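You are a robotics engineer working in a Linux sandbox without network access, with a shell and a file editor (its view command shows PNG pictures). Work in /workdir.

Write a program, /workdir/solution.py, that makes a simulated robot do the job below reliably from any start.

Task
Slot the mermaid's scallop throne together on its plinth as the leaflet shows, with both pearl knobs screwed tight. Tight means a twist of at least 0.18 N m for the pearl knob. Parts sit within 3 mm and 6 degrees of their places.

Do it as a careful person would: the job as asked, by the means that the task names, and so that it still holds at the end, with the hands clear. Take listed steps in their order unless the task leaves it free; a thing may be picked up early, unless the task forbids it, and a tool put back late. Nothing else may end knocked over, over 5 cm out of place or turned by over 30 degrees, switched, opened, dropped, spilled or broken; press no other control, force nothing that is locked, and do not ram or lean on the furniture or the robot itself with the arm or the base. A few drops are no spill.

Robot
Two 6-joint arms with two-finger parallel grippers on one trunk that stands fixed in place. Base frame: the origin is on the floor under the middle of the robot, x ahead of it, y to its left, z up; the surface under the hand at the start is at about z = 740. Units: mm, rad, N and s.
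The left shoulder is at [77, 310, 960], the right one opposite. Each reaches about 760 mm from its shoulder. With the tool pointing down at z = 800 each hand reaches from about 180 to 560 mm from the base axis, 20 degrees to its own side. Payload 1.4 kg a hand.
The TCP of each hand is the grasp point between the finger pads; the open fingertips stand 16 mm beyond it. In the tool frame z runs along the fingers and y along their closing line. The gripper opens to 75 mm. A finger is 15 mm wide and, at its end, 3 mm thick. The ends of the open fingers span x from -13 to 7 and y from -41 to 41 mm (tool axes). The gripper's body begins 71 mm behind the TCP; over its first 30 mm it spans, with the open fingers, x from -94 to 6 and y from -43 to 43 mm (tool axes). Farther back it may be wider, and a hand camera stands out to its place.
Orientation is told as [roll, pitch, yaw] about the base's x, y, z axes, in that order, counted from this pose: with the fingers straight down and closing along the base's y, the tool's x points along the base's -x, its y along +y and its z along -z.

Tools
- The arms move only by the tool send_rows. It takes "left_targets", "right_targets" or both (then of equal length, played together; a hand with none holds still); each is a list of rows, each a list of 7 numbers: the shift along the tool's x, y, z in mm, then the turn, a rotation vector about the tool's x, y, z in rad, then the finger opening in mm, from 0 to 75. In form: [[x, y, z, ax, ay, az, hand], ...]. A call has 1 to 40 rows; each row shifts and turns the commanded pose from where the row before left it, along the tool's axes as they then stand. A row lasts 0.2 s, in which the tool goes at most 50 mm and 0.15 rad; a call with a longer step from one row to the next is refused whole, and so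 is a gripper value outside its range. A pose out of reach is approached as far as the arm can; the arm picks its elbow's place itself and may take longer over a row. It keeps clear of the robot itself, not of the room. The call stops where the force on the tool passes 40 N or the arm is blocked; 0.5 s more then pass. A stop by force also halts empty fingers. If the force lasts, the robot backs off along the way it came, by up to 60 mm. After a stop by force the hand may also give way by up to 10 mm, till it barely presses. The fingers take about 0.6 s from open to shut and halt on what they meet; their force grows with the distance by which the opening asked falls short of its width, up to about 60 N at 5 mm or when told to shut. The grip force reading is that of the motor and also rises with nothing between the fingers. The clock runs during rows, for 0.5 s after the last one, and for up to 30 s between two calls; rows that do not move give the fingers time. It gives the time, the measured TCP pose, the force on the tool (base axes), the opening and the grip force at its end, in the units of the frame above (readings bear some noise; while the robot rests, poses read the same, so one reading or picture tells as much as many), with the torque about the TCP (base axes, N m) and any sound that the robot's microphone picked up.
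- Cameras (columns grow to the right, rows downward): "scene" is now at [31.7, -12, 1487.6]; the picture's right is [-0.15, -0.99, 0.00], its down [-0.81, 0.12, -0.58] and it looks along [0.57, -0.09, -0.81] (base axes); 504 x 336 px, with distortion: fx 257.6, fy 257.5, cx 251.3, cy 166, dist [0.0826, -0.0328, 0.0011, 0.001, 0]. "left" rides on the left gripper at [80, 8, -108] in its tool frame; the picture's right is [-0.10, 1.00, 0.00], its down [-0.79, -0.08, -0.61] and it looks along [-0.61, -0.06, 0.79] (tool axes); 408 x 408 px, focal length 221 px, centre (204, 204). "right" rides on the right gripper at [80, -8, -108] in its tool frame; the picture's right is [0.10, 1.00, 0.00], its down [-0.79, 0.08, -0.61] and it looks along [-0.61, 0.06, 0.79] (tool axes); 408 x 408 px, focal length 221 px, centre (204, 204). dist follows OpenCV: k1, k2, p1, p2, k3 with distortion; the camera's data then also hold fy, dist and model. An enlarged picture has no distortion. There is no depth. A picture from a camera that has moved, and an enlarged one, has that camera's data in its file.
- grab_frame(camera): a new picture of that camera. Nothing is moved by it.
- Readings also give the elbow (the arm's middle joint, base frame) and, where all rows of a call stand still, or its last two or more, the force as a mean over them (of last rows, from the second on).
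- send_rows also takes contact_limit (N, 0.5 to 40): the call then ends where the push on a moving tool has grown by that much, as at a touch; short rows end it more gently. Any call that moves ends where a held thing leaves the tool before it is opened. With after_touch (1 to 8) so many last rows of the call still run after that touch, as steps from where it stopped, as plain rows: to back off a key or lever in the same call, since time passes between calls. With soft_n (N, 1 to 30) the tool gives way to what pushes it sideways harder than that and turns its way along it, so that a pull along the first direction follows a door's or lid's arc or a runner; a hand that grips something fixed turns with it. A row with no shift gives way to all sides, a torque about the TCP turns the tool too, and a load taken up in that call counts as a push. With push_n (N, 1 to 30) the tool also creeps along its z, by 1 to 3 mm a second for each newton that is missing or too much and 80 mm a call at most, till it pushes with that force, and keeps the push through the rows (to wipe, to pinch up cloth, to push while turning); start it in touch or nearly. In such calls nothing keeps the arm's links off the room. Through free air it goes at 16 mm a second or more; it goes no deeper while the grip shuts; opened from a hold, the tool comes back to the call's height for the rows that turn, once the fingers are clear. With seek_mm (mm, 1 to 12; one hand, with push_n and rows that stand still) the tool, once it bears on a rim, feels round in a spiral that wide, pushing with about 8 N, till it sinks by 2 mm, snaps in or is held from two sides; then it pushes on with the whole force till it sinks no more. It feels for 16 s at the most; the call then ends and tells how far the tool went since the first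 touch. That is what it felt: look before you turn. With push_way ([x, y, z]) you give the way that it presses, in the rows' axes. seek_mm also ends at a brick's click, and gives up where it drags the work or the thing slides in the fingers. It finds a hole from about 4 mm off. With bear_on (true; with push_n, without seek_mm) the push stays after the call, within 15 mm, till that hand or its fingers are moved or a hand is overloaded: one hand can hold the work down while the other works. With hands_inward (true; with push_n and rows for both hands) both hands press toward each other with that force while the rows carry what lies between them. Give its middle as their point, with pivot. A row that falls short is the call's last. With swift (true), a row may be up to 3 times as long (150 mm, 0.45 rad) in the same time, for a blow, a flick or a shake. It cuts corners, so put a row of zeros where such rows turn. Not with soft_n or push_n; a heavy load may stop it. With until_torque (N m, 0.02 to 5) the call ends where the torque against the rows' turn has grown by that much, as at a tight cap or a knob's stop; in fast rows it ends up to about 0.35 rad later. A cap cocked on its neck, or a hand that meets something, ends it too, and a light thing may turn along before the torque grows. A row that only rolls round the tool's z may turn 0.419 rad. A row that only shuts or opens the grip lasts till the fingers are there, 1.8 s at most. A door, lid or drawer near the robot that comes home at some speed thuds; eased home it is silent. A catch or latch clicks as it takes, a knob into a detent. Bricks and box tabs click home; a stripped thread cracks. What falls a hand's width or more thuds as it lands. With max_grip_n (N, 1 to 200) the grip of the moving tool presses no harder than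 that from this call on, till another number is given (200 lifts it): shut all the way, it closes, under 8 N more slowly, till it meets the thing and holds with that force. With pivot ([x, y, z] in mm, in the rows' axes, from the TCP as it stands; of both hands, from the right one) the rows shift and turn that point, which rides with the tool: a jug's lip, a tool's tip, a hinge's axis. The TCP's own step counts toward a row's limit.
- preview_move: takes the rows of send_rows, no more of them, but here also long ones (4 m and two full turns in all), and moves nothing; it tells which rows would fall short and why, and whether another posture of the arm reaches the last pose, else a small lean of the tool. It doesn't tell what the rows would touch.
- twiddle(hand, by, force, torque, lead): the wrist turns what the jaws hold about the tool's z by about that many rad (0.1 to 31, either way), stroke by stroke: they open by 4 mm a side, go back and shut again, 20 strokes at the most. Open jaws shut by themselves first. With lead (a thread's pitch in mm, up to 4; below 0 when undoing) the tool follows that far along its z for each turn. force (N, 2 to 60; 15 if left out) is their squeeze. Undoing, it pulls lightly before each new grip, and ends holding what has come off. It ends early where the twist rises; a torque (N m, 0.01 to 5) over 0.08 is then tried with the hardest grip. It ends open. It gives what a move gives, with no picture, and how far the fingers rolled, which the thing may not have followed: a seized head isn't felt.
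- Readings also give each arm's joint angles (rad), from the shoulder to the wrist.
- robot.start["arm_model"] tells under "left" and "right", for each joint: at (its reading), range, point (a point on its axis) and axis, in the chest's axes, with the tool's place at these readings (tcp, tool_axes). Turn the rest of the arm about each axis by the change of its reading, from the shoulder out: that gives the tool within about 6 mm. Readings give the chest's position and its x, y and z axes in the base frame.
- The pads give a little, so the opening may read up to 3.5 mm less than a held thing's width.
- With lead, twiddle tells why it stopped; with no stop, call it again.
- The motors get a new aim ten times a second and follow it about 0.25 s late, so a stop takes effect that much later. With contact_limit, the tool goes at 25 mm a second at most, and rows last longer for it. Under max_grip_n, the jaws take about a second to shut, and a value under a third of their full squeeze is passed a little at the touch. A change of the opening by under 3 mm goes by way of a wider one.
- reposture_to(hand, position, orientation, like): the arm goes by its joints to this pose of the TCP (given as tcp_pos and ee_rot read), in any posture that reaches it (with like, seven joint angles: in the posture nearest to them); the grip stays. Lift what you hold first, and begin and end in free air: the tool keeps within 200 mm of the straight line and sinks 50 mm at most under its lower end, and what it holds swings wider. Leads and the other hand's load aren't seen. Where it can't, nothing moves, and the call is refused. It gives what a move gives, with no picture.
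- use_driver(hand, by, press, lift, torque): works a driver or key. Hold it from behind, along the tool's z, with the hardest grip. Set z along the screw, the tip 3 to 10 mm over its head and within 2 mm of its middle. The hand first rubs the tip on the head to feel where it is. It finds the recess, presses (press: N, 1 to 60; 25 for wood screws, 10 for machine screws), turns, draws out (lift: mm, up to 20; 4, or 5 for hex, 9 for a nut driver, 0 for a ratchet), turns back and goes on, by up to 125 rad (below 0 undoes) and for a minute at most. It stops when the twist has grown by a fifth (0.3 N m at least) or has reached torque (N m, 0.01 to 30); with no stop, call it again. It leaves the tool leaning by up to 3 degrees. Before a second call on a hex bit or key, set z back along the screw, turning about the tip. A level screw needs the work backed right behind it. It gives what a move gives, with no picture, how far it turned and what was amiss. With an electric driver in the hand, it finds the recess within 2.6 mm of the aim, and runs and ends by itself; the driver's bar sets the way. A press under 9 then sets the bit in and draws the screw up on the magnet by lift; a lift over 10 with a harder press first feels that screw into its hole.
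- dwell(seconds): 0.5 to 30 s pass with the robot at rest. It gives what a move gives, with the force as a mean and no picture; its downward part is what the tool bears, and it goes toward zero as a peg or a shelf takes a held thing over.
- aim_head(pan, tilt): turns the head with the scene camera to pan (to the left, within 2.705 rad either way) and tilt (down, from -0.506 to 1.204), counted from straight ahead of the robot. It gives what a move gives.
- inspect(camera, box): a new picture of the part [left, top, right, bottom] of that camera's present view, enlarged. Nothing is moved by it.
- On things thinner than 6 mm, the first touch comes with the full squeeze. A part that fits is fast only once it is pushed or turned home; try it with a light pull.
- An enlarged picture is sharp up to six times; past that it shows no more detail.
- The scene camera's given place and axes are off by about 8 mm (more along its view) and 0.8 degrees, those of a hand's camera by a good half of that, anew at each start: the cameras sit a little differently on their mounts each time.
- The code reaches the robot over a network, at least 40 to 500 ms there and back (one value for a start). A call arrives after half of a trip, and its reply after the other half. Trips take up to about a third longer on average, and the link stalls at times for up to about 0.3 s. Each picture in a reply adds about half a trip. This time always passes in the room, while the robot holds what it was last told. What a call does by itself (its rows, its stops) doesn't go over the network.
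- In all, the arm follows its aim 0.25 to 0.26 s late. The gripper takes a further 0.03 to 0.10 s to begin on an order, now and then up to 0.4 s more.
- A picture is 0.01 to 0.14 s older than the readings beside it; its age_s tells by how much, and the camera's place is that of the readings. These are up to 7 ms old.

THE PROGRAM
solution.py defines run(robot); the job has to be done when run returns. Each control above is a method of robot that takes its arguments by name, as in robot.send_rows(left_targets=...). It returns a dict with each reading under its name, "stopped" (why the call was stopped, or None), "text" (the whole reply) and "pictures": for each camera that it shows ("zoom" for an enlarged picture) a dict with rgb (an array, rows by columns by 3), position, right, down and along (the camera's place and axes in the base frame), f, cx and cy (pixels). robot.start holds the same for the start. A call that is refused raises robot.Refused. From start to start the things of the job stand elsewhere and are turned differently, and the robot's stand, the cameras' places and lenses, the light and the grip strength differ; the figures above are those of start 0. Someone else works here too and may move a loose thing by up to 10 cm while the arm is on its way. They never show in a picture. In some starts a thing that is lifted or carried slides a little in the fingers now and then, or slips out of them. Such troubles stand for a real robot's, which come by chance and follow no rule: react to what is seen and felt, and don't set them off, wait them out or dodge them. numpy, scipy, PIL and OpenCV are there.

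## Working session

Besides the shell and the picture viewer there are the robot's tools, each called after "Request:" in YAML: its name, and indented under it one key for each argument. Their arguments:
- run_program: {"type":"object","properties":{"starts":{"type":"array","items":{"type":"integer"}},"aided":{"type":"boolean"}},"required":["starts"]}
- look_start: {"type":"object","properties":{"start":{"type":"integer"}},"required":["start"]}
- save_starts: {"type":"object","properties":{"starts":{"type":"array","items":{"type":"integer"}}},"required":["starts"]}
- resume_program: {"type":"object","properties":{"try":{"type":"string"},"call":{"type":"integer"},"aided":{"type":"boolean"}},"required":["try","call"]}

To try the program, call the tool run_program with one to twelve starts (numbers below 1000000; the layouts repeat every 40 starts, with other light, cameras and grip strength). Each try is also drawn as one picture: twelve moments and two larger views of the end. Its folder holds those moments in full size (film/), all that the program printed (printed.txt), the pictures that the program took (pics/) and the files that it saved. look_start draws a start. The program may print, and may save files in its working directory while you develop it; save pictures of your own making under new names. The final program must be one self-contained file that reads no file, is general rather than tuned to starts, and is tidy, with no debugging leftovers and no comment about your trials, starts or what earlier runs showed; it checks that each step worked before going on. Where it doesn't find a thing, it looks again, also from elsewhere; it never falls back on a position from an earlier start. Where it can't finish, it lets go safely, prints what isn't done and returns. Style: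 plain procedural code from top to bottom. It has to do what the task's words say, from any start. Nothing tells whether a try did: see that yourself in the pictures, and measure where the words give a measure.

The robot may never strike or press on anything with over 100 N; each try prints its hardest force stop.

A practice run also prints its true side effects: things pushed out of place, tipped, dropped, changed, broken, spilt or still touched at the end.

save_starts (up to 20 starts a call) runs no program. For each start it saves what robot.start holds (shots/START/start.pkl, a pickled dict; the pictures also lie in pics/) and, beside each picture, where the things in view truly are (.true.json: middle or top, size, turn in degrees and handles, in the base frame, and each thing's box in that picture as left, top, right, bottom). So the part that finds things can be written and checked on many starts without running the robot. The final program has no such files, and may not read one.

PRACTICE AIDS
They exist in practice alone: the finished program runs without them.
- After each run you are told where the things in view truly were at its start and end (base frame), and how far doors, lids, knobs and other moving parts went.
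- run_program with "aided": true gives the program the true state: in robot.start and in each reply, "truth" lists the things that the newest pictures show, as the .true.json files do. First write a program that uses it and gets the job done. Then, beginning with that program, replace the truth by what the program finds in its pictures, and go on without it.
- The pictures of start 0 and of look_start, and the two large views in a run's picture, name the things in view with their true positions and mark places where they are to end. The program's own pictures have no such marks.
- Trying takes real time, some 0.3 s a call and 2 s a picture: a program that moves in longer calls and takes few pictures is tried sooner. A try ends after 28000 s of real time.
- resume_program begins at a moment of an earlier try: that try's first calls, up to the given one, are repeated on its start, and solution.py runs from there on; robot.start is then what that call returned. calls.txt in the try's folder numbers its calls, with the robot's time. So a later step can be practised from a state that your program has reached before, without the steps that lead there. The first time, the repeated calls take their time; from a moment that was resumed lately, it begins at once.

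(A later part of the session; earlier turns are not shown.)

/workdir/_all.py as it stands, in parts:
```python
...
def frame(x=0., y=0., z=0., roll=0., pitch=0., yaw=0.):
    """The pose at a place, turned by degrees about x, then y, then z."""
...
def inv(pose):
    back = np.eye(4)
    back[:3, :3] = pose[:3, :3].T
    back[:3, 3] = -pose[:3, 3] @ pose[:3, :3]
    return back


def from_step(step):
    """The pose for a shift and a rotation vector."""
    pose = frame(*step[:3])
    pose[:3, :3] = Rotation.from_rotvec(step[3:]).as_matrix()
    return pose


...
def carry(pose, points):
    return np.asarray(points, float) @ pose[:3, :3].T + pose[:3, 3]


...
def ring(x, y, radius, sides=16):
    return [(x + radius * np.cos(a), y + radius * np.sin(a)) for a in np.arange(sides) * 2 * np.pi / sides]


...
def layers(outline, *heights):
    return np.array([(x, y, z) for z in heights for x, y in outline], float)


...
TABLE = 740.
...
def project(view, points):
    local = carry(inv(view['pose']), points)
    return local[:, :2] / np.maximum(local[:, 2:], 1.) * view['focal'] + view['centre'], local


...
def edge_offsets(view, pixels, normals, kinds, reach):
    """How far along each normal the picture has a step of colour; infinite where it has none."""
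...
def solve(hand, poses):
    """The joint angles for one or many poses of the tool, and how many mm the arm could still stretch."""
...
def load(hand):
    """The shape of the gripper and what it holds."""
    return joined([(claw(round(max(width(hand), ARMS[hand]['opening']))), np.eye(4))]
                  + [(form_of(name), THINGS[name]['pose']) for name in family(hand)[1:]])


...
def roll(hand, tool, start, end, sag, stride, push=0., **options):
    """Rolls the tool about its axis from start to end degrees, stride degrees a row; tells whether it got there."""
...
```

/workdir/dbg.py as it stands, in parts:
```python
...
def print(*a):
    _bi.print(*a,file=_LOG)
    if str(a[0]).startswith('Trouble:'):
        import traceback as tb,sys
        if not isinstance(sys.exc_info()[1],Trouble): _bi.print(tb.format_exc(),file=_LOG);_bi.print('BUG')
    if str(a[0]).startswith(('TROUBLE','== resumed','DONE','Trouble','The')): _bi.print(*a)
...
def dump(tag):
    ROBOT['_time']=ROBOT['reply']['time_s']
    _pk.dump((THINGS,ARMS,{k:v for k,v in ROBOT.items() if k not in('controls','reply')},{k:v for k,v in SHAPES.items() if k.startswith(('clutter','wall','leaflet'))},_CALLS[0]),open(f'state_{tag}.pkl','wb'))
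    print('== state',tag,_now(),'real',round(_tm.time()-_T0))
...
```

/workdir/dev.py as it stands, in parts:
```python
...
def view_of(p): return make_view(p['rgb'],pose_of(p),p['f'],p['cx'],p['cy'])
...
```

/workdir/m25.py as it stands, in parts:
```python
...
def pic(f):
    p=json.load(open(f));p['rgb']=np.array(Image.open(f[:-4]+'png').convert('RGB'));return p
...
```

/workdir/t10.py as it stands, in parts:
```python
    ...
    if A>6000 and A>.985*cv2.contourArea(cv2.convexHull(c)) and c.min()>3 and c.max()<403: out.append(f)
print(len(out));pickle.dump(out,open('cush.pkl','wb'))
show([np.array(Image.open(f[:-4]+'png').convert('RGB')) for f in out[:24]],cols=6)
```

View /workdir/v/a.png

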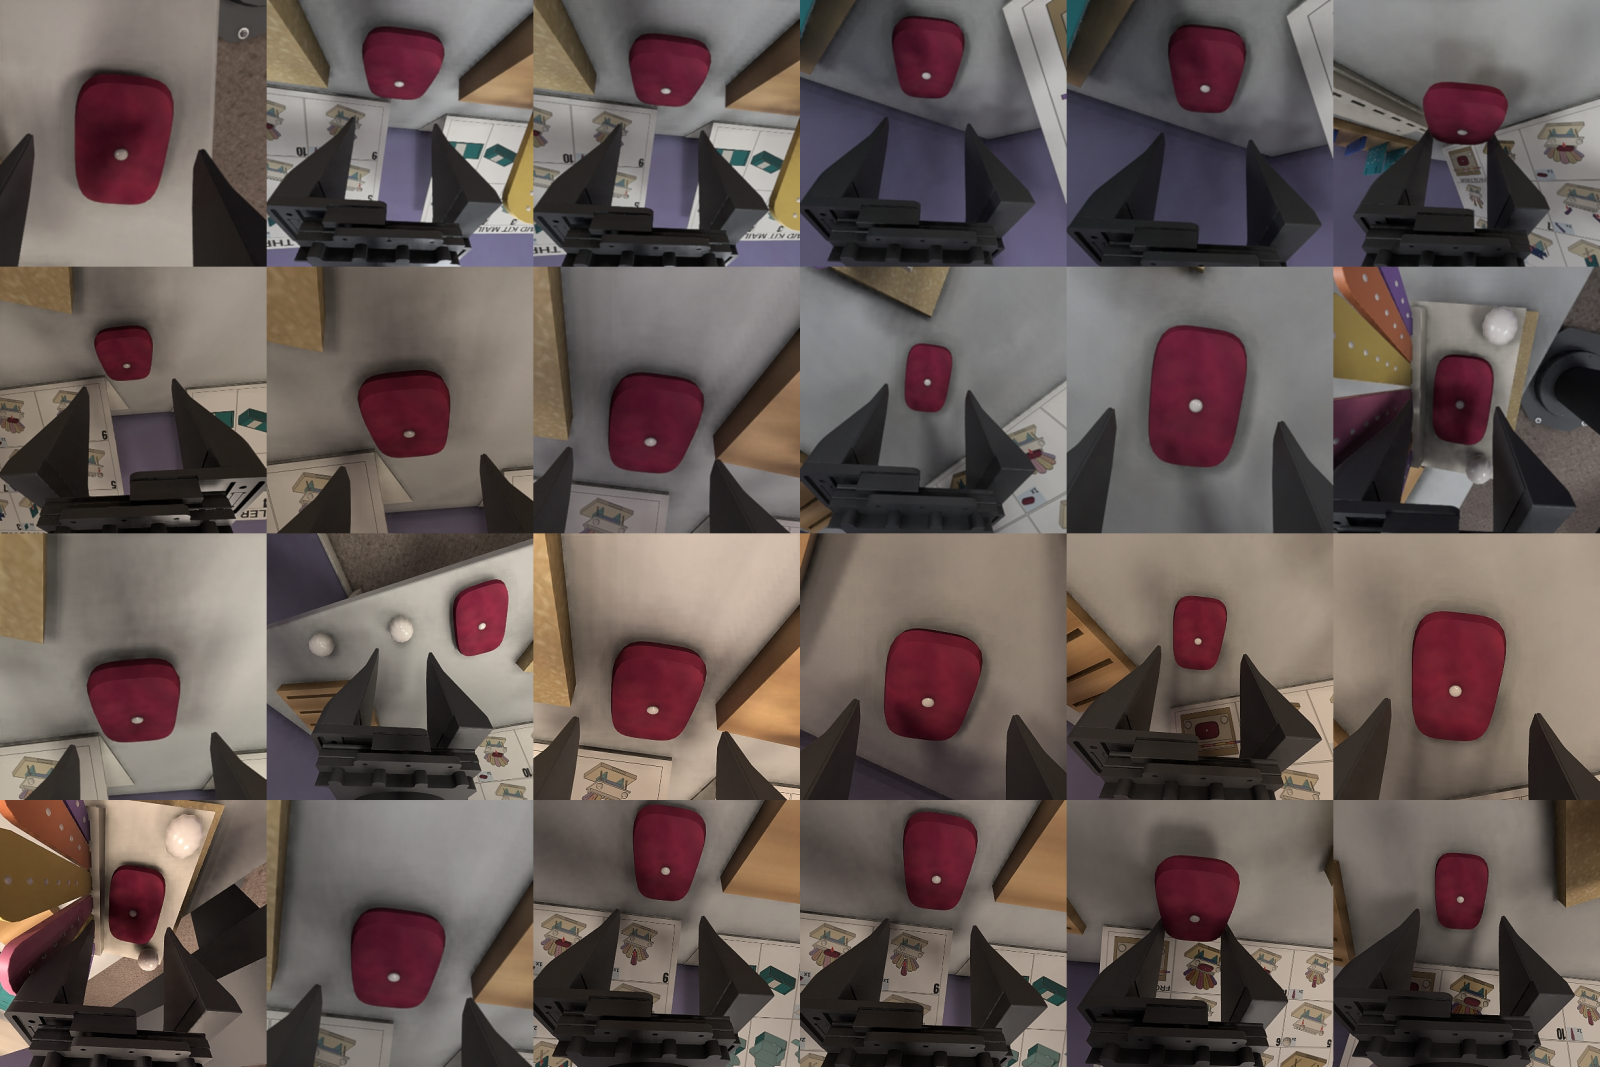

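```bash
cd /workdir && python3 -c "
import json
for t in json.load(open('shots/9/pics/000_scene.true.json')):
    if 'cushion' in str(t)[:60]: print(t)" | cut -c1-300; cat > t11.py <<'E'
from m25 import *
from scipy.optimize import least_squares
fs=pickle.load(open('cush.pkl','rb'))[::2]
D=[]
for f in fs:
    p=pic(f);v=view_of(p);im=p['rgb'].astype(np.float32);r,g,b=np.moveaxis(cv2.GaussianBlur(im,(0,0),.7)+3,2,0)
    m=((r>1.6*g)&(b>.85*g)&(b<.8*r)).astype(np.uint8)
    c=max(cv2.findContours(m,cv2.RETR_EXTERNAL,cv2.CHAIN_APPROX_NONE)[0],key=cv2.contourArea)[:,0].astype(float)
    t=np.roll(c,-4,0)-np.roll(c,4,0);n=t[:,::-1]*(1,-1);n/=np.linalg.norm(n,axis=1)[:,None]
    c,n=c[::len(c)//60],n[::len(c)//60];o=edge_offsets(v,c,n,np.zeros(len(c)),3);ok=np.isfinite(o);c=c[ok]+o[ok,None]*n[ok]
    inner=cv2.erode(cv2.fillConvexPoly(np.zeros_like(m),cv2.convexHull(c.astype(np.int32)),1),np.ones((9,9)))
    bt=(inner>0)&(g>.75*r)
    if bt.sum()<10: continue
    btn=np.array(np.nonzero(bt))[::-1].mean(1)
    # start pose
    z=TABLE+12;rays=carry(v['pose'],np.c_[(c-v['centre'])/v['focal'],np.ones(len(c))])-v['pose'][:3,3]
    best=None
    for base in (TABLE,TABLE+87,TABLE+30):
        P=v['pose'][:3,3]+rays*((base+10-v['pose'][2,3])/rays[:,2:]);(x,y),(w,h),a=cv2.minAreaRect(P[:,:2].astype(np.float32))
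        e=abs(min(w,h)-55)
        if not best or e<best[0]: best=e,frame(x,y,base,yaw=a+90*(w<h))
    if best[0]<8: D.append((v,c,btn,best[1]))
print(len(D))
def mesh(q,n=32):
    a,b,p,z1,z2,H,i0,j0,i1,j1,hb=q
    u=np.array(ring(0,0,1,n));u=np.sign(u)*np.abs(u)**p
    return np.vstack([layers(u*(a,b),z1,z2),layers(u*(a-i0,b-j0),0),layers(u*(a-i1,b-j1),H)])
def res1(V,hb,d,s):
    v,c,btn,P=d;M=P@from_step(s*np.r_[1,1,1,.01,.01,.01]);px,loc=project(v,carry(M,np.vstack([V,(0,0,hb)])))
    eq=ConvexHull(px[:-1]).equations;k=loc[-1,2]/v['focal']
    return np.r_[(c@eq[:,:2].T+eq[:,2]).max(1)*k/.15,(px[-1]-btn)*k/.15,s[2]/10,s[3:5]/5]
def fitall(q0,free,n=32):
    q=np.array(q0,float);S=[np.zeros(6) for _ in D]
    S=[least_squares(lambda s:res1(mesh(q,n),q[-1],d,s),s,loss='soft_l1').x for d,s in zip(D,S)]
    for it in range(6):
        A=np.zeros((len(free),)*2);g=np.zeros(len(free));Js=[]
        for d,s in zip(D,S):
            V=mesh(q,n);r=res1(V,q[-1],d,s);w=1/np.sqrt(np.sqrt(1+r*r))
            Jp=np.array([(res1(V,q[-1],d,s+1e-3*e)-r)/1e-3 for e in np.eye(6)]).T*w[:,None]
            Jq=np.array([(res1(mesh(q+1e-3*e,n),(q+1e-3*e)[-1],d,s)-r)/1e-3 for e in np.eye(len(q))[free]]).T*w[:,None]
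            Jq=Jq-Jp@np.linalg.lstsq(Jp,Jq,rcond=None)[0];A+=Jq.T@Jq;g+=Jq.T@(r*w)
        q[free]-=np.linalg.solve(A+np.eye(len(free))*1,g)
        S=[least_squares(lambda s:res1(mesh(q,n),q[-1],d,s),s,loss='soft_l1',max_nfev=8).x for d,s in zip(D,S)]
    r=np.concatenate([res1(mesh(q,n),q[-1],d,s) for d,s in zip(D,S)])
    print(n,q,'med',np.median(abs(r))*.15,np.percentile(abs(r),90)*.15,'sd',np.sqrt(np.diag(np.linalg.inv(A+np.eye(len(free))))))
    return q,S
q0=[42,27,.5,6,9,16,2.9,1.9,2.9,1.9,17]
q,S=fitall(q0,[10]);q,S=fitall(q0,[0,2,3,4,5,6,7,8,9,10]);pickle.dump((q,S),open('cq.pkl','wb'))
E
time python3 t11.py 2>&1 | head
```

```text
36
32 [42.   27.    0.5   6.    9.   16.    2.9   1.9   2.9   1.9  15.62] med 0.07509503703099825 0.1957279375842568 sd [0.05]
32 [41.71 27.    0.52  5.34  5.83 11.59  2.07  1.37  2.1   1.52 13.47] med 0.05207047626657354 0.14252627045119348 sd [0.05 0.   0.11 0.14 0.19 0.06 0.04 0.07 0.03 0.11]
real	0m38.220s
user	0m37.646s
sys	0m0.489s
```

```bash
cd /workdir && ls && wc -l src/*.py
```

```text
__pycache__
_all.py
build.py
charts.pkl
cpu.txt
cq.pkl
cush.pkl
dbg.py
dev.py
dry.sh
ed.py
exp.py
kin.py
lay.py
lg.sh
m1.py
m10.py
m11.py
m12.py
m13.py
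m14.py
m15.py
m16.py
m17.py
m18.py
m19.py
m2.py
m20.py
m21.py
m22.py
m23.py
m24.py
m25.py
m26.py
m27.py
m28.py
m3.py
m4.py
m5.py
m6.py
m7.py
m8.py
m9.py
main1.py
main2.py
main3.py
main4.py
meas.py
mont.py
ov.py
p1.txt
p2.txt
pics
runs
shots
solution.py
src
src_033
start0
t1.py
t10.py
t11.py
t2.py
t3.py
t4.py
t5.py
t6.py
t7.py
t8.py
t9.py
v
worlds.pkl
worlds2.pkl
x1.py
x2.py
    58 src/a_geometry.py
   141 src/b_shapes.py
   169 src/c_vision.py
    72 src/d_arm.py
   174 src/e_world.py
   195 src/f_survey.py
   175 src/g_motion.py
    99 src/h_sight.py
   310 src/i_plan.py
   232 src/j_handle.py
   150 src/k_fit.py
   120 src/l_start.py
   116 src/m_knob.py
   157 src/n_job.py
    11 src/z_run.py
  2179 total
```

```bash
cd /workdir && cat src/a_geometry.py src/b_shapes.py
```

```text
"""Builds the scallop throne: panels, rails, seat, knobs, ribs and cushion, in the leaflet's order."""
from functools import lru_cache
from itertools import product

import cv2
import numpy as np
from numpy.lib.stride_tricks import sliding_window_view
from scipy.spatial import ConvexHull
from scipy.spatial.transform import Rotation


# ---------------------------------------------------------------- poses (4 x 4, mm)

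def frame(x=0., y=0., z=0., roll=0., pitch=0., yaw=0.):
    """The pose at a place, turned by degrees about x, then y, then z."""
    a, b, c = np.radians((roll, pitch, yaw))
    sa, ca, sb, cb, sc, cc = np.sin(a), np.cos(a), np.sin(b), np.cos(b), np.sin(c), np.cos(c)
    return np.array([[cc * cb, cc * sb * sa - sc * ca, cc * sb * ca + sc * sa, x],
                     [sc * cb, sc * sb * sa + cc * ca, sc * sb * ca - cc * sa, y],
                     [-sb, cb * sa, cb * ca, z],
                     [0, 0, 0, 1]])


def inv(pose):
    back = np.eye(4)
    back[:3, :3] = pose[:3, :3].T
    back[:3, 3] = -pose[:3, 3] @ pose[:3, :3]
    return back


def from_step(step):
    """The pose for a shift and a rotation vector."""
    pose = frame(*step[:3])
    pose[:3, :3] = Rotation.from_rotvec(step[3:]).as_matrix()
    return pose


def to_step(pose):
    return np.r_[pose[:3, 3], Rotation.from_matrix(pose[:3, :3]).as_rotvec()]


def carry(pose, points):
    return np.asarray(points, float) @ pose[:3, :3].T + pose[:3, 3]


def heading(pose):
    return np.degrees(np.arctan2(pose[1, 0], pose[0, 0]))


def gap(a, b):
    """The distance (mm) and the angle (degrees) between two poses."""
    step = to_step(inv(a) @ b)
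    return np.linalg.norm(step[:3]), np.degrees(np.linalg.norm(step[3:]))


def wrap(degrees):
    return (degrees + 180) % 360 - 180


# ---------------------------------------------------------------- shapes of the things
# A shape holds convex solids, which block sight and motion, and points along its edges. An edge point is a row of
# place, direction, the normals of its two faces and its kind.

CREASE, RIM, OUTLINE = 0, 1, 2


def edge(a, b, first, second, kind=CREASE, step=4., least=1):
    a, b = np.array(a, float), np.array(b, float)
    length = np.linalg.norm(b - a)
    count = max(least, round(length / step))
    along = (np.arange(count) + 1.5) / (count + 2)
    return np.c_[a + along[:, None] * (b - a), np.tile(np.r_[(b - a) / length, first, second, kind], (count, 1))]


def ring(x, y, radius, sides=16):
    return [(x + radius * np.cos(a), y + radius * np.sin(a)) for a in np.arange(sides) * 2 * np.pi / sides]


def oblong(x, y, length, width):
    return [(x + i * length / 2, y + j * width / 2) for i, j in ((-1, -1), (1, -1), (1, 1), (-1, 1))]


def layers(outline, *heights):
    return np.array([(x, y, z) for z in heights for x, y in outline], float)


def rim(outline, z, least=4):
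    """The edges round a hole, which is darker than the face that it is in."""
    points = layers(outline, z)
    return np.vstack([edge(a, b, (0, 0, 1), (0, 0, 1), RIM, 4., least) for a, b in zip(points, np.roll(points, -1, 0))])


def prism(outline, low, high, step=4., least=1):
    """The edges of an anticlockwise outline raised from low to high."""
    points = layers(outline, 0)
    sides = np.roll(points, -1, 0) - points
    normals = np.cross(sides, (0, 0, 1)) / np.linalg.norm(sides, axis=1)[:, None]
    rows = []
    for point, side, normal, before in zip(points, sides, normals, np.roll(normals, 1, 0)):
        for z, face in ((low, -1), (high, 1)):
            rows.append(edge(point + (0, 0, z), point + side + (0, 0, z), (0, 0, face), normal, CREASE, step))
        rows.append(edge(point + (0, 0, low), point + (0, 0, high), before, normal,
                         CREASE if before @ normal < .8 else OUTLINE, step, least))
    return np.vstack(rows)


def rounded(points, step=3.):
    """The edges of a smooth convex solid, which show only where they are its outline."""
    hull = ConvexHull(points)
    normals = hull.equations[:, :3]
    return np.vstack([edge(*hull.points[np.intersect1d(hull.simplices[i], hull.simplices[j])], normals[i], normals[j],
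                           OUTLINE, step)
                      for i, near in enumerate(hull.neighbors) for j in near
                      if i < j and normals[i] @ normals[j] < .9999])


def bounds(solid):
    """The planes of a convex solid's faces and of the box round it."""
    box = np.vstack([np.c_[np.eye(3), -solid.max(0)], np.c_[-np.eye(3), solid.min(0)]])
    return np.unique(np.vstack([ConvexHull(solid).equations, box]).round(5), axis=0)


def shape(edges, solids):
    return dict(edges=np.vstack(edges), solids=solids, planes=[bounds(solid) for solid in solids])


def moved_edges(pose, edges):
    turned = (edges[:, 3:12].reshape(-1, 3) @ pose[:3, :3].T).reshape(-1, 9)
    return np.c_[carry(pose, edges[:, :3]), turned, edges[:, 12]]


def moved_planes(pose, planes):
    return planes @ inv(pose)


def plate(outline, pieces, step=6.):
    """A 6 mm plate that stands in its x-z plane."""
    upright = frame(roll=90)
    return shape([moved_edges(upright, prism(outline, -3, 3, step, 5))],
                 [carry(upright, layers(piece, -3, 3)) for piece in pieces])


def notched_plate(length, height, notch, top):
    """A plate with two notches, 15 mm deep, in its top or bottom; its origin is the middle of its foot."""
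    stops = (length / 2, notch + 3.4, notch - 3.4, 3.4 - notch, -3.4 - notch, -length / 2)
    levels = (0, 0, 15, 15, 0, 0, 15, 15, 0, 0)
    outline = [(-length / 2, 0), (length / 2, 0)] + [(x, height - z) for x, z in zip(np.repeat(stops, 2)[1:-1], levels)]
    pieces = [oblong(0, height / 2 - 7.5, length, height - 15)]
    pieces += [oblong((a + b) / 2, height / 2, a - b, height) for a, b in zip(stops[::2], stops[1::2])]
    if top:
        return plate(outline, pieces)
    return plate([(-x, height - z) for x, z in outline], [[(-x, height - z) for x, z in piece] for piece in pieces])


def rib_plate(x, z, half, cap, lean):
    """A rib that leans to +x, given by its head; its origin is the middle of its shoulder."""
    head = carry(frame(x, z, yaw=-lean), [(half * np.cos(a), cap * np.sin(a), 0) for a in np.linspace(0, np.pi, 9)])
    blade = [(9.35, 0), *head[:, :2], (-9.35, 0)]
    return plate([(-6, 0), (-6, -TENON), (6, -TENON), (6, 0)] + blade, [blade, oblong(0, -TENON / 2 + 1, 12, TENON + 2)], 3.)


def board(length, width, height, holes):
    outline = oblong(0, 0, length, width)
    return [prism(outline, 0, height, 6.)] + [rim(hole, height, 16 // len(hole)) for hole in holes], [layers(outline, 0, height)]


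TABLE = 740.
TENON = 16.
POSTS = ((-68, -35), (68, -35))
POST_TOP = 97.
HEADS = dict(purple=(32.9, 39.9, 10.4, 12.7, 42), orange=(35.7, 64.1, 14.7, 13.2, 28),
             yellow=(23.9, 84.6, 18.8, 13.5, 15), pink=(0, 93.2, 20.6, 13.9, 0))
ROWS = (-63, -21, 21, 63)
KNOB_PROFILE = ((9.3, 0), (13.2, 4), (13.2, 17), (11.3, 21), (5.5, 24))


def make_shapes():
    shapes = {colour: rib_plate(*head) for colour, head in HEADS.items()}
    shapes['panel'] = notched_plate(90, 70, 28, True)
    shapes['rail'] = notched_plate(116, 30, 45, False)
    edges, solids = board(190, 150, 20, [oblong(x, 0, 6.8, 90.8) for x in (-45, 45)])
    shapes['plinth'] = shape(edges + [prism(ring(*post, 2.9), 20, POST_TOP - 1) for post in POSTS],
                             solids + [layers(ring(*post, 2.9, 8), 20, POST_TOP) for post in POSTS])
    edges, solids = board(170, 110, 7, [ring(*post, 3.7) for post in POSTS])
    comb = oblong(0, 40, 156, 22)
    shapes['seat'] = shape(edges + [prism(comb, 7, 23, 6.)] + [rim(oblong(21 * k, 40, 12.8, 6.8), 23) for k in range(-3, 4)],
                           solids + [layers(comb, 6, 23)])
    shapes['rib rack'] = shape(*board(200, 160, 22, [oblong(x, y, 12.8, 7.1) for x in (-75, 25) for y in ROWS]))
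    shapes['plate rack'] = shape(*board(140, 160, 16, [oblong(0, y, 122, 7.2) for y in ROWS]))
    barrel = np.vstack([layers(ring(0, 0, radius, 20), z) for radius, z in KNOB_PROFILE])
    shapes['knob'] = shape([rounded(barrel)], [barrel[::2]])
    outline = np.array([np.sign(point) * np.abs(point) ** .5 * (42, 27) for point in ring(0, 0, 1, 32)])
    barrel = np.vstack([layers(outline, 6, 9), layers(outline * .93, 0, 16)])
    shapes['cushion'] = shape([rounded(barrel)], [barrel[::2]])
    return shapes


SHAPES = make_shapes()
```

```bash
cd /workdir && cat src/c_vision.py src/d_arm.py src/e_world.py
```

```text
# ---------------------------------------------------------------- matching shapes to pictures
# A view is a picture with its camera's pose and lens. Blockers are the planes of solids that may hide an edge.

def make_view(rgb, pose, focal, cx, cy):
    image = cv2.GaussianBlur(rgb.astype(np.float32), (0, 0), .7)
    gain = 130 / max(40., float(np.percentile(image, 75)))
    return dict(image=image * gain, gain=gain, pose=pose, focal=focal, centre=np.array([cx, cy]) - .5)


def project(view, points):
    local = carry(inv(view['pose']), points)
    return local[:, :2] / np.maximum(local[:, 2:], 1.) * view['focal'] + view['centre'], local


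def hidden(points, eye, blockers):
    """Tells for each point whether a solid lies between it and the eye."""
    blockers = [planes for planes in blockers if (planes @ np.r_[eye, 1]).max() > 0]
    if not blockers or not len(points):
        return np.zeros(len(points), bool)
    planes, starts = np.vstack(blockers), np.cumsum([0] + [len(planes) for planes in blockers[:-1]])
    height = points @ planes[:, :3].T + planes[:, 3] + .4
    rise = (eye - points) @ planes[:, :3].T
    cross = -height / np.where(abs(rise) < 1e-9, 1e-9, rise)
    enter = np.maximum.reduceat(np.where(rise < 0, cross, 0), starts, 1)
    leave = np.minimum.reduceat(np.where(rise >= 0, cross, 1), starts, 1)
    return (enter.clip(0) < leave.clip(None, 1)).any(1)


def seen_edges(view, form, pose, blockers):
    """The edge points of a shape at a pose that the view can show."""
    eye = carry(inv(pose), view['pose'][:3, 3])
    edges = form['edges']
    sight = eye - edges[:, :3]
    first, second = (sight * edges[:, 6:9]).sum(1) > 0, (sight * edges[:, 9:12]).sum(1) > 0
    edges = edges[np.where(edges[:, 12] == OUTLINE, first ^ second, first | second)]
    edges = edges[~hidden(edges[:, :3], eye, form['planes'])]
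    return edges[~hidden(carry(pose, edges[:, :3]), view['pose'][:3, 3], blockers)]


def edge_pixels(view, edges, pose):
    """Each edge point's pixel, its normal in the picture, its place before the camera, and whether it's in the frame."""
    pixels, local = project(view, carry(pose, edges[:, :3]))
    along = project(view, carry(pose, edges[:, :3] + .01 * edges[:, 3:6]))[0] - pixels
    normals = along[:, ::-1] * (1, -1) / (np.linalg.norm(along, axis=1)[:, None] + 1e-12)
    inside = (pixels > 3).all(1) & (pixels < np.array(view['image'].shape[1::-1]) - 4).all(1) & (local[:, 2] > 20)
    return pixels, normals, local, inside


def edge_offsets(view, pixels, normals, kinds, reach):
    """How far along each normal the picture has a step of colour; infinite where it has none."""
    steps = np.arange(-reach - 1.5, reach + 1.51, .5)
    profile = 0
    for aside in (-1.5, 0, 1.5):
        at = (pixels + aside * normals[:, ::-1] * (1, -1))[:, None] + steps[:, None] * normals[:, None]
        profile = profile + cv2.remap(view['image'], at.astype(np.float32), None, cv2.INTER_LINEAR,
                                      borderMode=cv2.BORDER_REPLICATE) / 3
    change = profile[:, 2:] - profile[:, :-2]
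    strength = np.where((kinds == RIM)[:, None] & (change.sum(2) > 0), 0, np.linalg.norm(change, axis=2))
    before, middle, after, steps = strength[:, :-2], strength[:, 1:-1], strength[:, 2:], steps[2:-2]
    merit = np.where((middle >= before) & (middle >= after) & (middle > 3),
                     np.sqrt(middle) * np.exp(-(steps / reach) ** 2), 0)
    best = np.arange(len(pixels)), merit.argmax(1)
    before, middle, after = before[best], middle[best], after[best]
    offsets = steps[best[1]] + .25 * (before - after) / np.minimum(before - 2 * middle + after, -1e-6)
    return np.where(merit[best] > 0, offsets, np.inf)


def refine(views, edge_sets, pose, guess, spread, reaches=(4, 3, 2, 2, 1.5)):
    """Draws a pose onto the edges in the views, within spread (mm and degrees, own axes) of the guess.

    Returns the pose, the share of its edge points that each view bears out, and its remaining spread.
    """
    stiffness = 1 / (np.array(spread, float) * np.r_[1, 1, 1, np.radians((1, 1, 1))] + 1e-6) ** 2
    for reach in reaches:
        slopes, misses, scales, shares = [np.zeros((0, 6))], [[]], [[]], []
        for view, edges in zip(views, edge_sets):
            pixels, normals, local, inside = edge_pixels(view, edges, pose)
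            if inside.sum() < 3:
                shares.append(0.)
                continue
            edges, pixels, normals, local = edges[inside], pixels[inside], normals[inside], local[inside]
            grain = max(1., view['focal'] / 600) ** .5
            miss = edge_offsets(view, pixels, normals, edges[:, 12], reach * grain)
            shares.append(np.exp(-(miss / grain) ** 2).mean())
            slope = np.c_[normals, -(normals * local[:, :2]).sum(1) / local[:, 2]] * (view['focal'] / local[:, 2:])
            slope = slope @ view['pose'][:3, :3].T @ pose[:3, :3]
            found = np.isfinite(miss)
            slopes.append(np.c_[slope, np.cross(edges[:, :3], slope)][found])
            misses.append(miss[found])
            scales.append(np.full(found.sum(), reach * grain / 4))
        slopes, misses, scales = np.vstack(slopes), np.concatenate(misses), np.concatenate(scales)
        drift, step = to_step(inv(guess) @ pose), np.zeros(6)
        for widen in (3, 2, 1, 1):
            weights = .25 / (scales ** 2 + ((misses - slopes @ step) / widen) ** 2)
            normal = slopes.T @ (slopes * weights[:, None]) + np.diag(stiffness)
            step = np.linalg.solve(normal, slopes.T @ (weights * misses) - stiffness * drift)
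        pose = pose @ from_step(step)
    return pose, np.array(shares), np.sqrt(np.diag(np.linalg.inv(normal))) * np.r_[1, 1, 1, np.degrees((1, 1, 1))]


def direction_maps(view, blur):
    """For twelve directions, how clearly each pixel lies near an edge that faces that way."""
    if blur in view:
        return view[blur]
    image = cv2.GaussianBlur(view['image'], (0, 0), .7)
    gx, gy = cv2.Sobel(image, -1, 1, 0) / 8, cv2.Sobel(image, -1, 0, 1) / 8
    xx, xy, yy = (gx * gx).sum(2), (gx * gy).sum(2), (gy * gy).sum(2)
    size = np.sqrt(xx + yy)
    maps = np.array([((xx * np.cos(a) ** 2 + xy * np.sin(2 * a) + yy * np.sin(a) ** 2) / (size ** 2 + 1e-6)) ** 6
                     * size / (size + 4) for a in np.arange(12) * np.pi / 12], np.float32)
    view[blur] = np.array([cv2.GaussianBlur(layer, (0, 0), blur) for layer in maps - maps.mean(0)])
    return view[blur]


def sweep(view, trials, reach, stride, count):
    """Slides each trial (edge points, pose) over the picture by up to reach pixels; returns the best poses."""
    half = int(np.ceil(reach / stride))
    margin = 2 * half * stride
    maps = np.pad(direction_maps(view, max(1., .7 * stride)), ((0, 0), (margin, margin), (margin, margin)))
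    windows = sliding_window_view(maps, (margin + 1, margin + 1), (1, 2))[..., ::stride, ::stride]
    peaks = []
    for edges, pose in trials:
        edges = edges[::len(edges) // 300 + 1]
        pixels, normals, local, _ = edge_pixels(view, edges, pose)
        corners = np.round(pixels).astype(int) + half * stride
        near = (corners >= 0).all(1) & (corners < windows.shape[2:0:-1]).all(1)
        if near.sum() < 5:
            continue
        ways = np.round(np.arctan2(normals[near, 1], normals[near, 0]) * 12 / np.pi).astype(int) % 12
        votes = windows[ways, corners[near, 1], corners[near, 0]].sum(0) / len(edges)
        rows, columns = np.nonzero(votes == cv2.dilate(votes, np.ones((5, 5))))
        for k in np.argsort(-votes[rows, columns])[:count]:
            shift = np.array([columns[k] - half, rows[k] - half, 0]) * stride * np.median(local[near, 2]) / view['focal']
            peaks.append((votes[rows[k], columns[k]], frame(*view['pose'][:3, :3] @ shift) @ pose))
    best = []
    for _, pose in sorted(peaks, key=lambda peak: -peak[0]):
        if len(best) < count and all(np.any(np.array(gap(pose, other)) > (3, 3)) for other in best):
            best.append(pose)
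    return best


def locate(views, form, guess, spread, blockers, reach=0., turns=(0,), depths=(0,)):
    """The pose of a shape near a guess, as refine gives it; the first view is searched reach mm round."""
    edge_sets = [seen_edges(view, form, guess, blocking) for view, blocking in zip(views, blockers)]
    starts = [guess]
    if reach and len(edge_sets[0]):
        view = views[0]
        middle = carry(guess, edge_sets[0][:, :3].mean(0))
        sight = middle - view['pose'][:3, 3]
        distance = np.linalg.norm(sight)
        sight /= distance
        trials = [(edge_sets[0], frame(*middle) @ from_step(np.r_[sight * depth, sight * np.radians(turn)])
                   @ frame(*-middle) @ guess) for turn in turns for depth in depths]
        pixels = reach * view['focal'] / distance
        starts += sweep(view, trials, pixels, int(pixels // 25) + 1, 4)
    fits = [refine(views, edge_sets, start, guess, spread) for start in starts]
    return max(fits, key=lambda fit: fit[1] @ [len(edges) for edges in edge_sets])



def support(view, edges, poses):
    """How well the view bears out the edge points at each of many poses that differ little."""
    _, normals, _, inside = edge_pixels(view, edges, poses[len(poses) // 2])
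    ways = np.round(np.arctan2(normals[inside, 1], normals[inside, 0]) * 12 / np.pi).astype(int) % 12
    local = (inv(view['pose']) @ poses)[:, :3] @ np.c_[edges[inside, :3], np.ones(inside.sum())].T
    x, y = np.round(local[:, :2] / local[:, 2:] * view['focal'] + view['centre'][:, None]).astype(int).transpose(1, 0, 2)
    maps = direction_maps(view, 1.5)
    return maps[ways, y.clip(0, maps.shape[1] - 1), x.clip(0, maps.shape[2] - 1)].sum(1)

# ---------------------------------------------------------------- the arms' joints

SIDES = dict(left=-1, right=1)
LOWEST = np.array([-2.583, -1.536, .035, -1.536, .035, -2.059])
HIGHEST = np.array([3.019, 2.059, 3.054, 1.536, 3.107, 2.059])
STIFFNESS = np.array([80, 80, 80, 10, 10, 10])
UPPER_ARM, FOREARM = 264., np.hypot(245, 60)
FLANGE = frame(166.3, 0, -44, pitch=90)
DOWN = frame(pitch=180)


def shoulder(hand):
    return np.array([60., -300 * SIDES[hand], 960])


def links(hand, joints):
    """The poses of the six links and of the tool."""
    side, (a, b, c, d, e, f) = SIDES[hand], np.degrees(joints)
    poses = [frame(*shoulder(hand), yaw=side * a)]
    for step in (frame(20, pitch=b), frame(z=UPPER_ARM, pitch=c - 90), frame(245, 0, 60, pitch=d),
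                 frame(74, yaw=side * (90 - e)), frame(roll=side * f), FLANGE):
        poses.append(poses[-1] @ step)
    return poses


def solve(hand, poses):
    """The joint angles for one or many poses of the tool, and how many mm the arm could still stretch."""
    side, wrist = SIDES[hand], poses @ inv(FLANGE)
    x, y, z = np.moveaxis(wrist[..., :3, 3] - shoulder(hand), -1, 0)
    pan = np.arctan2(y, x)
    ahead = np.cos(pan)[..., None] * wrist[..., 0, :3] + np.sin(pan)[..., None] * wrist[..., 1, :3]
    aside = np.cos(pan)[..., None] * wrist[..., 1, :3] - np.sin(pan)[..., None] * wrist[..., 0, :3]
    pitch = np.arctan2(-wrist[..., 2, 0], ahead[..., 0])
    up = np.sin(pitch)[..., None] * ahead + np.cos(pitch)[..., None] * wrist[..., 2, :3]
    out, rise = np.hypot(x, y) - 20 - 74 * np.cos(pitch), z + 74 * np.sin(pitch)
    span = np.hypot(out, rise)
    bend = np.arccos(np.clip((span ** 2 - UPPER_ARM ** 2 - FOREARM ** 2) / (2 * UPPER_ARM * FOREARM), -1, 1))
    upper = np.arctan2(out, rise) - np.arctan2(FOREARM * np.sin(bend), UPPER_ARM + FOREARM * np.cos(bend))
    elbow = bend + np.arctan2(60, 245)
    joints = np.stack([side * pan, upper, elbow, pitch - upper - elbow + np.pi / 2,
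                       np.pi / 2 - side * np.arcsin(aside[..., 0].clip(-1, 1)),
                       side * np.arctan2(up[..., 1], up[..., 2])], -1)
    return joints, UPPER_ARM + FOREARM - span


def leeway(hand, poses):
    """How far the poses are from the end of the arm's reach, in mm; a degree at a joint's limit counts 2 mm."""
    joints, slack = solve(hand, poses)
    return np.minimum(slack, 2 * np.degrees(np.minimum(joints - LOWEST, HIGHEST - joints).min(-1)))


def jacobian(hand, joints):
    poses, side = links(hand, joints), SIDES[hand]
    axes = [pose[:3, k] * sign for pose, k, sign in zip(poses, (2, 1, 1, 1, 2, 0), (side, 1, 1, 1, -side, side))]
    return np.array([np.r_[np.cross(axis, poses[-1][:3, 3] - pose[:3, 3]), axis] for axis, pose in zip(axes, poses)]).T


def pointing(place, yaw=0., pitch=0.):
    """The tool's pose with the fingers down, raised forward by pitch and then turned by yaw."""
    return frame(*place, pitch=-pitch, yaw=yaw) @ DOWN


def nudged(pose, step):
    """A pose shifted, and turned about its own origin, in the base's axes."""
    return frame(*(pose[:3, 3] + step[:3])) @ from_step(np.r_[0, 0, 0, step[3:]]) @ frame(*-pose[:3, 3]) @ pose


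def between(a, b):
    """The step that nudges pose a into pose b."""
    return np.r_[b[:3, 3] - a[:3, 3], to_step(b @ inv(a))[3:]]


# ---------------------------------------------------------------- what is known of the room
# Each thing has a kind of shape and a pose on its holder: another thing, a hand, or None for the room.

THINGS = {}
ARMS = {}
ROBOT = {}


class Trouble(Exception):
    """A step did not work."""


def read_pose(hand):
    reply = ROBOT['reply']
    return frame(*reply[hand + '_tcp_pos'], *np.degrees(reply[hand + '_ee_rot'])) @ DOWN


def width(hand):
    return ROBOT['reply'][hand + '_gripper_width']


def error_likeness(a, b):
    """How the errors of the tool's pose in two postures go together."""
    (joints_a, jacobian_a), (joints_b, jacobian_b) = a, b
    near = np.exp(-((joints_a - joints_b) ** 2).sum() / 2)
    return (jacobian_a @ jacobian_b.T * (.03 ** 2 + .012 ** 2 * near)
            + np.diag([15, 15, 8, .01, .01, .02]) ** 2 + np.diag([5, 5, 3, .004, .004, .007]) ** 2 * near)


def arm_error(hand, pose):
    """The step from a pose as read to the true pose, learned from the hand camera's sightings."""
    sightings = ARMS[hand]['sightings']
    if not sightings:
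        return np.zeros(6)
    joints = solve(hand, pose)[0]
    here = joints, jacobian(hand, joints)
    learned = np.hstack([error_likeness(here, posture) for posture, _ in sightings]) @ ARMS[hand]['weights']
    return learned + ARMS[hand]['rest'] * np.exp(-((joints - sightings[-1][0][0]) ** 2).sum() / .5)


def learn_error(hand, true_pose):
    arm, read = ARMS[hand], read_pose(hand)
    joints = solve(hand, read)[0]
    arm['sightings'] = [old for old in arm['sightings'] if abs(old[0][0] - joints).max() > .08][-24:]
    arm['sightings'].append(((joints, jacobian(hand, joints)), between(read, true_pose)))
    postures, errors = zip(*arm['sightings'])
    noise = np.array([1.5, 1.5, 1, .005, .005, .006]) ** 2
    likeness = np.block([[error_likeness(a, b) for b in postures] for a in postures])
    arm['weights'] = np.linalg.solve(likeness + np.diag(np.tile(noise, len(errors))), np.concatenate(errors))
    arm['rest'] = noise * arm['weights'][-6:]


def tool_pose(hand):
    read = read_pose(hand)
    return nudged(read, arm_error(hand, read))


def as_read(hand, pose):
    """What the readings will say with the tool truly at this pose."""
    read = pose
    for _ in range(3):
        read = nudged(pose, -arm_error(hand, read))
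    return read


def place(name):
    if name is None or name in SIDES:
        return tool_pose(name) if name else np.eye(4)
    return place(THINGS[name]['on']) @ THINGS[name]['pose']


def put(name, pose, on):
    THINGS[name].update(on=on, pose=inv(place(on)) @ pose)


def family(name):
    """A thing and all that rests on it."""
    return [name] + [member for other, thing in THINGS.items() if thing['on'] == name for member in family(other)]


def form_of(name):
    return SHAPES[THINGS[name]['kind']]


def joined(parts):
    """One shape from pairs of shape and pose."""
    return dict(edges=np.vstack([moved_edges(pose, form['edges']) for form, pose in parts]),
                planes=[moved_planes(pose, planes) for form, pose in parts for planes in form['planes']],
                solids=[carry(pose, solid) for form, pose in parts for solid in form['solids']])


def whole(name):
    return joined([(form_of(member), inv(place(name)) @ place(member)) for member in family(name)])


def block(x0, x1, y0, y1, z0, z1):
    return layers(oblong((x0 + x1) / 2, (y0 + y1) / 2, x1 - x0, y1 - y0), z0, z1)


def wire(solids, step=8.):
    """A shape from solids alone, with points along their sides."""
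    return shape([rounded(solid, step) for solid in solids], solids)


FINGER = wire([np.vstack([block(-7, 7, -.5, 3.5, 16, 16), block(-31, 7, -.5, 8.5, -12, -12)]),
               np.vstack([block(-31, 7, 0, 8.5, -12, -12), block(-72, 7, 1, 24, -49, -49), block(-95, 7, 2, 25, -66, -66)])])
PALM = wire([block(-95, 7, -47, 47, -105, -65), block(-85, -3, -40, 40, -250, -105), block(-10, 75, -14, 14, -135, -112),
             block(66, 102, -24, 24, -134, -96)], 12.)
LIMBS = [wire(solids, 30.) for solids in ([block(-35, 35, -35, 35, 0, 300)],
                                          [block(-35, 70, -34, 34, -30, 85), block(40, 275, -27, 27, 33, 90)],
                                          [block(-30, 105, -32, 32, -28, 65)])]
DECK = wire([block(-100, 175, -400, 400, 790, 855)], 20.)


@lru_cache
def gripper(opening):
    mirror = np.diag([1., -1, 1, 1])
    return joined([(PALM, np.eye(4)), (FINGER, frame(y=opening / 2)), (FINGER, mirror @ frame(y=opening / 2))])


@lru_cache
def claw(opening):
    """The gripper as it may bump into things, with the gap between its fingers filled."""
    return joined([(PALM, np.eye(4)),
                   (wire([np.vstack([carry(frame(y=opening / 2), solid) * (1, side, 1) for side in (-1, 1)])
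                          for solid in FINGER['solids']]), np.eye(4))])


def arm_parts(hand):
    poses = links(hand, solve(hand, read_pose(hand))[0])
    return [(gripper(round(width(hand))), tool_pose(hand)), *zip(LIMBS, poses[1:])]


def blockers(skip=()):
    """The planes of all known solids but those of the things to skip."""
    parts = [(form_of(name), place(name)) for name in THINGS if name not in skip]
    parts += arm_parts('left') + arm_parts('right') + [(DECK, np.eye(4))]
    return [moved_planes(pose, planes) for form, pose in parts for planes in form['planes']]


def obstacle(form, pose):
    points = carry(pose, np.vstack([form['edges'][::2, :3], *form['solids']]))
    return points, [moved_planes(pose, planes) for planes in form['planes']], points.min(0), points.max(0)


def obstacles(skip=()):
    return [obstacle(DECK, np.eye(4))] + [obstacle(form_of(name), place(name)) for name in THINGS if name not in skip]


def outside(points, solids):
    return min((planes[:, :3] @ points.T + planes[:, 3:]).max(0).min() for planes in solids)


def clearance(form, pose, room, most=40.):
    """How far a shape at a pose is from the obstacles, up to most mm."""
    points, planes, low, high = obstacle(form, pose)
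    for other_points, other_planes, other_low, other_high in room:
        if (other_low < high + most).all() and (other_high > low - most).all():
            most = min(most, outside(points, other_planes), outside(other_points, planes))
    return most


def over_table(form, pose):
    return carry(pose, np.vstack(form['solids']))[:, 2].min() - TABLE


def reach(hand, poses):
    """The arm's leeway at many true poses that lie near each other."""
    poses = np.array(poses)
    error = arm_error(hand, poses.reshape(-1, 4, 4)[poses.size // 32])
    read = from_step(np.r_[0, 0, 0, -error[3:]]) @ poses
    read[..., :3, 3] = poses[..., :3, 3] - error[:3]
    return leeway(hand, read)
```

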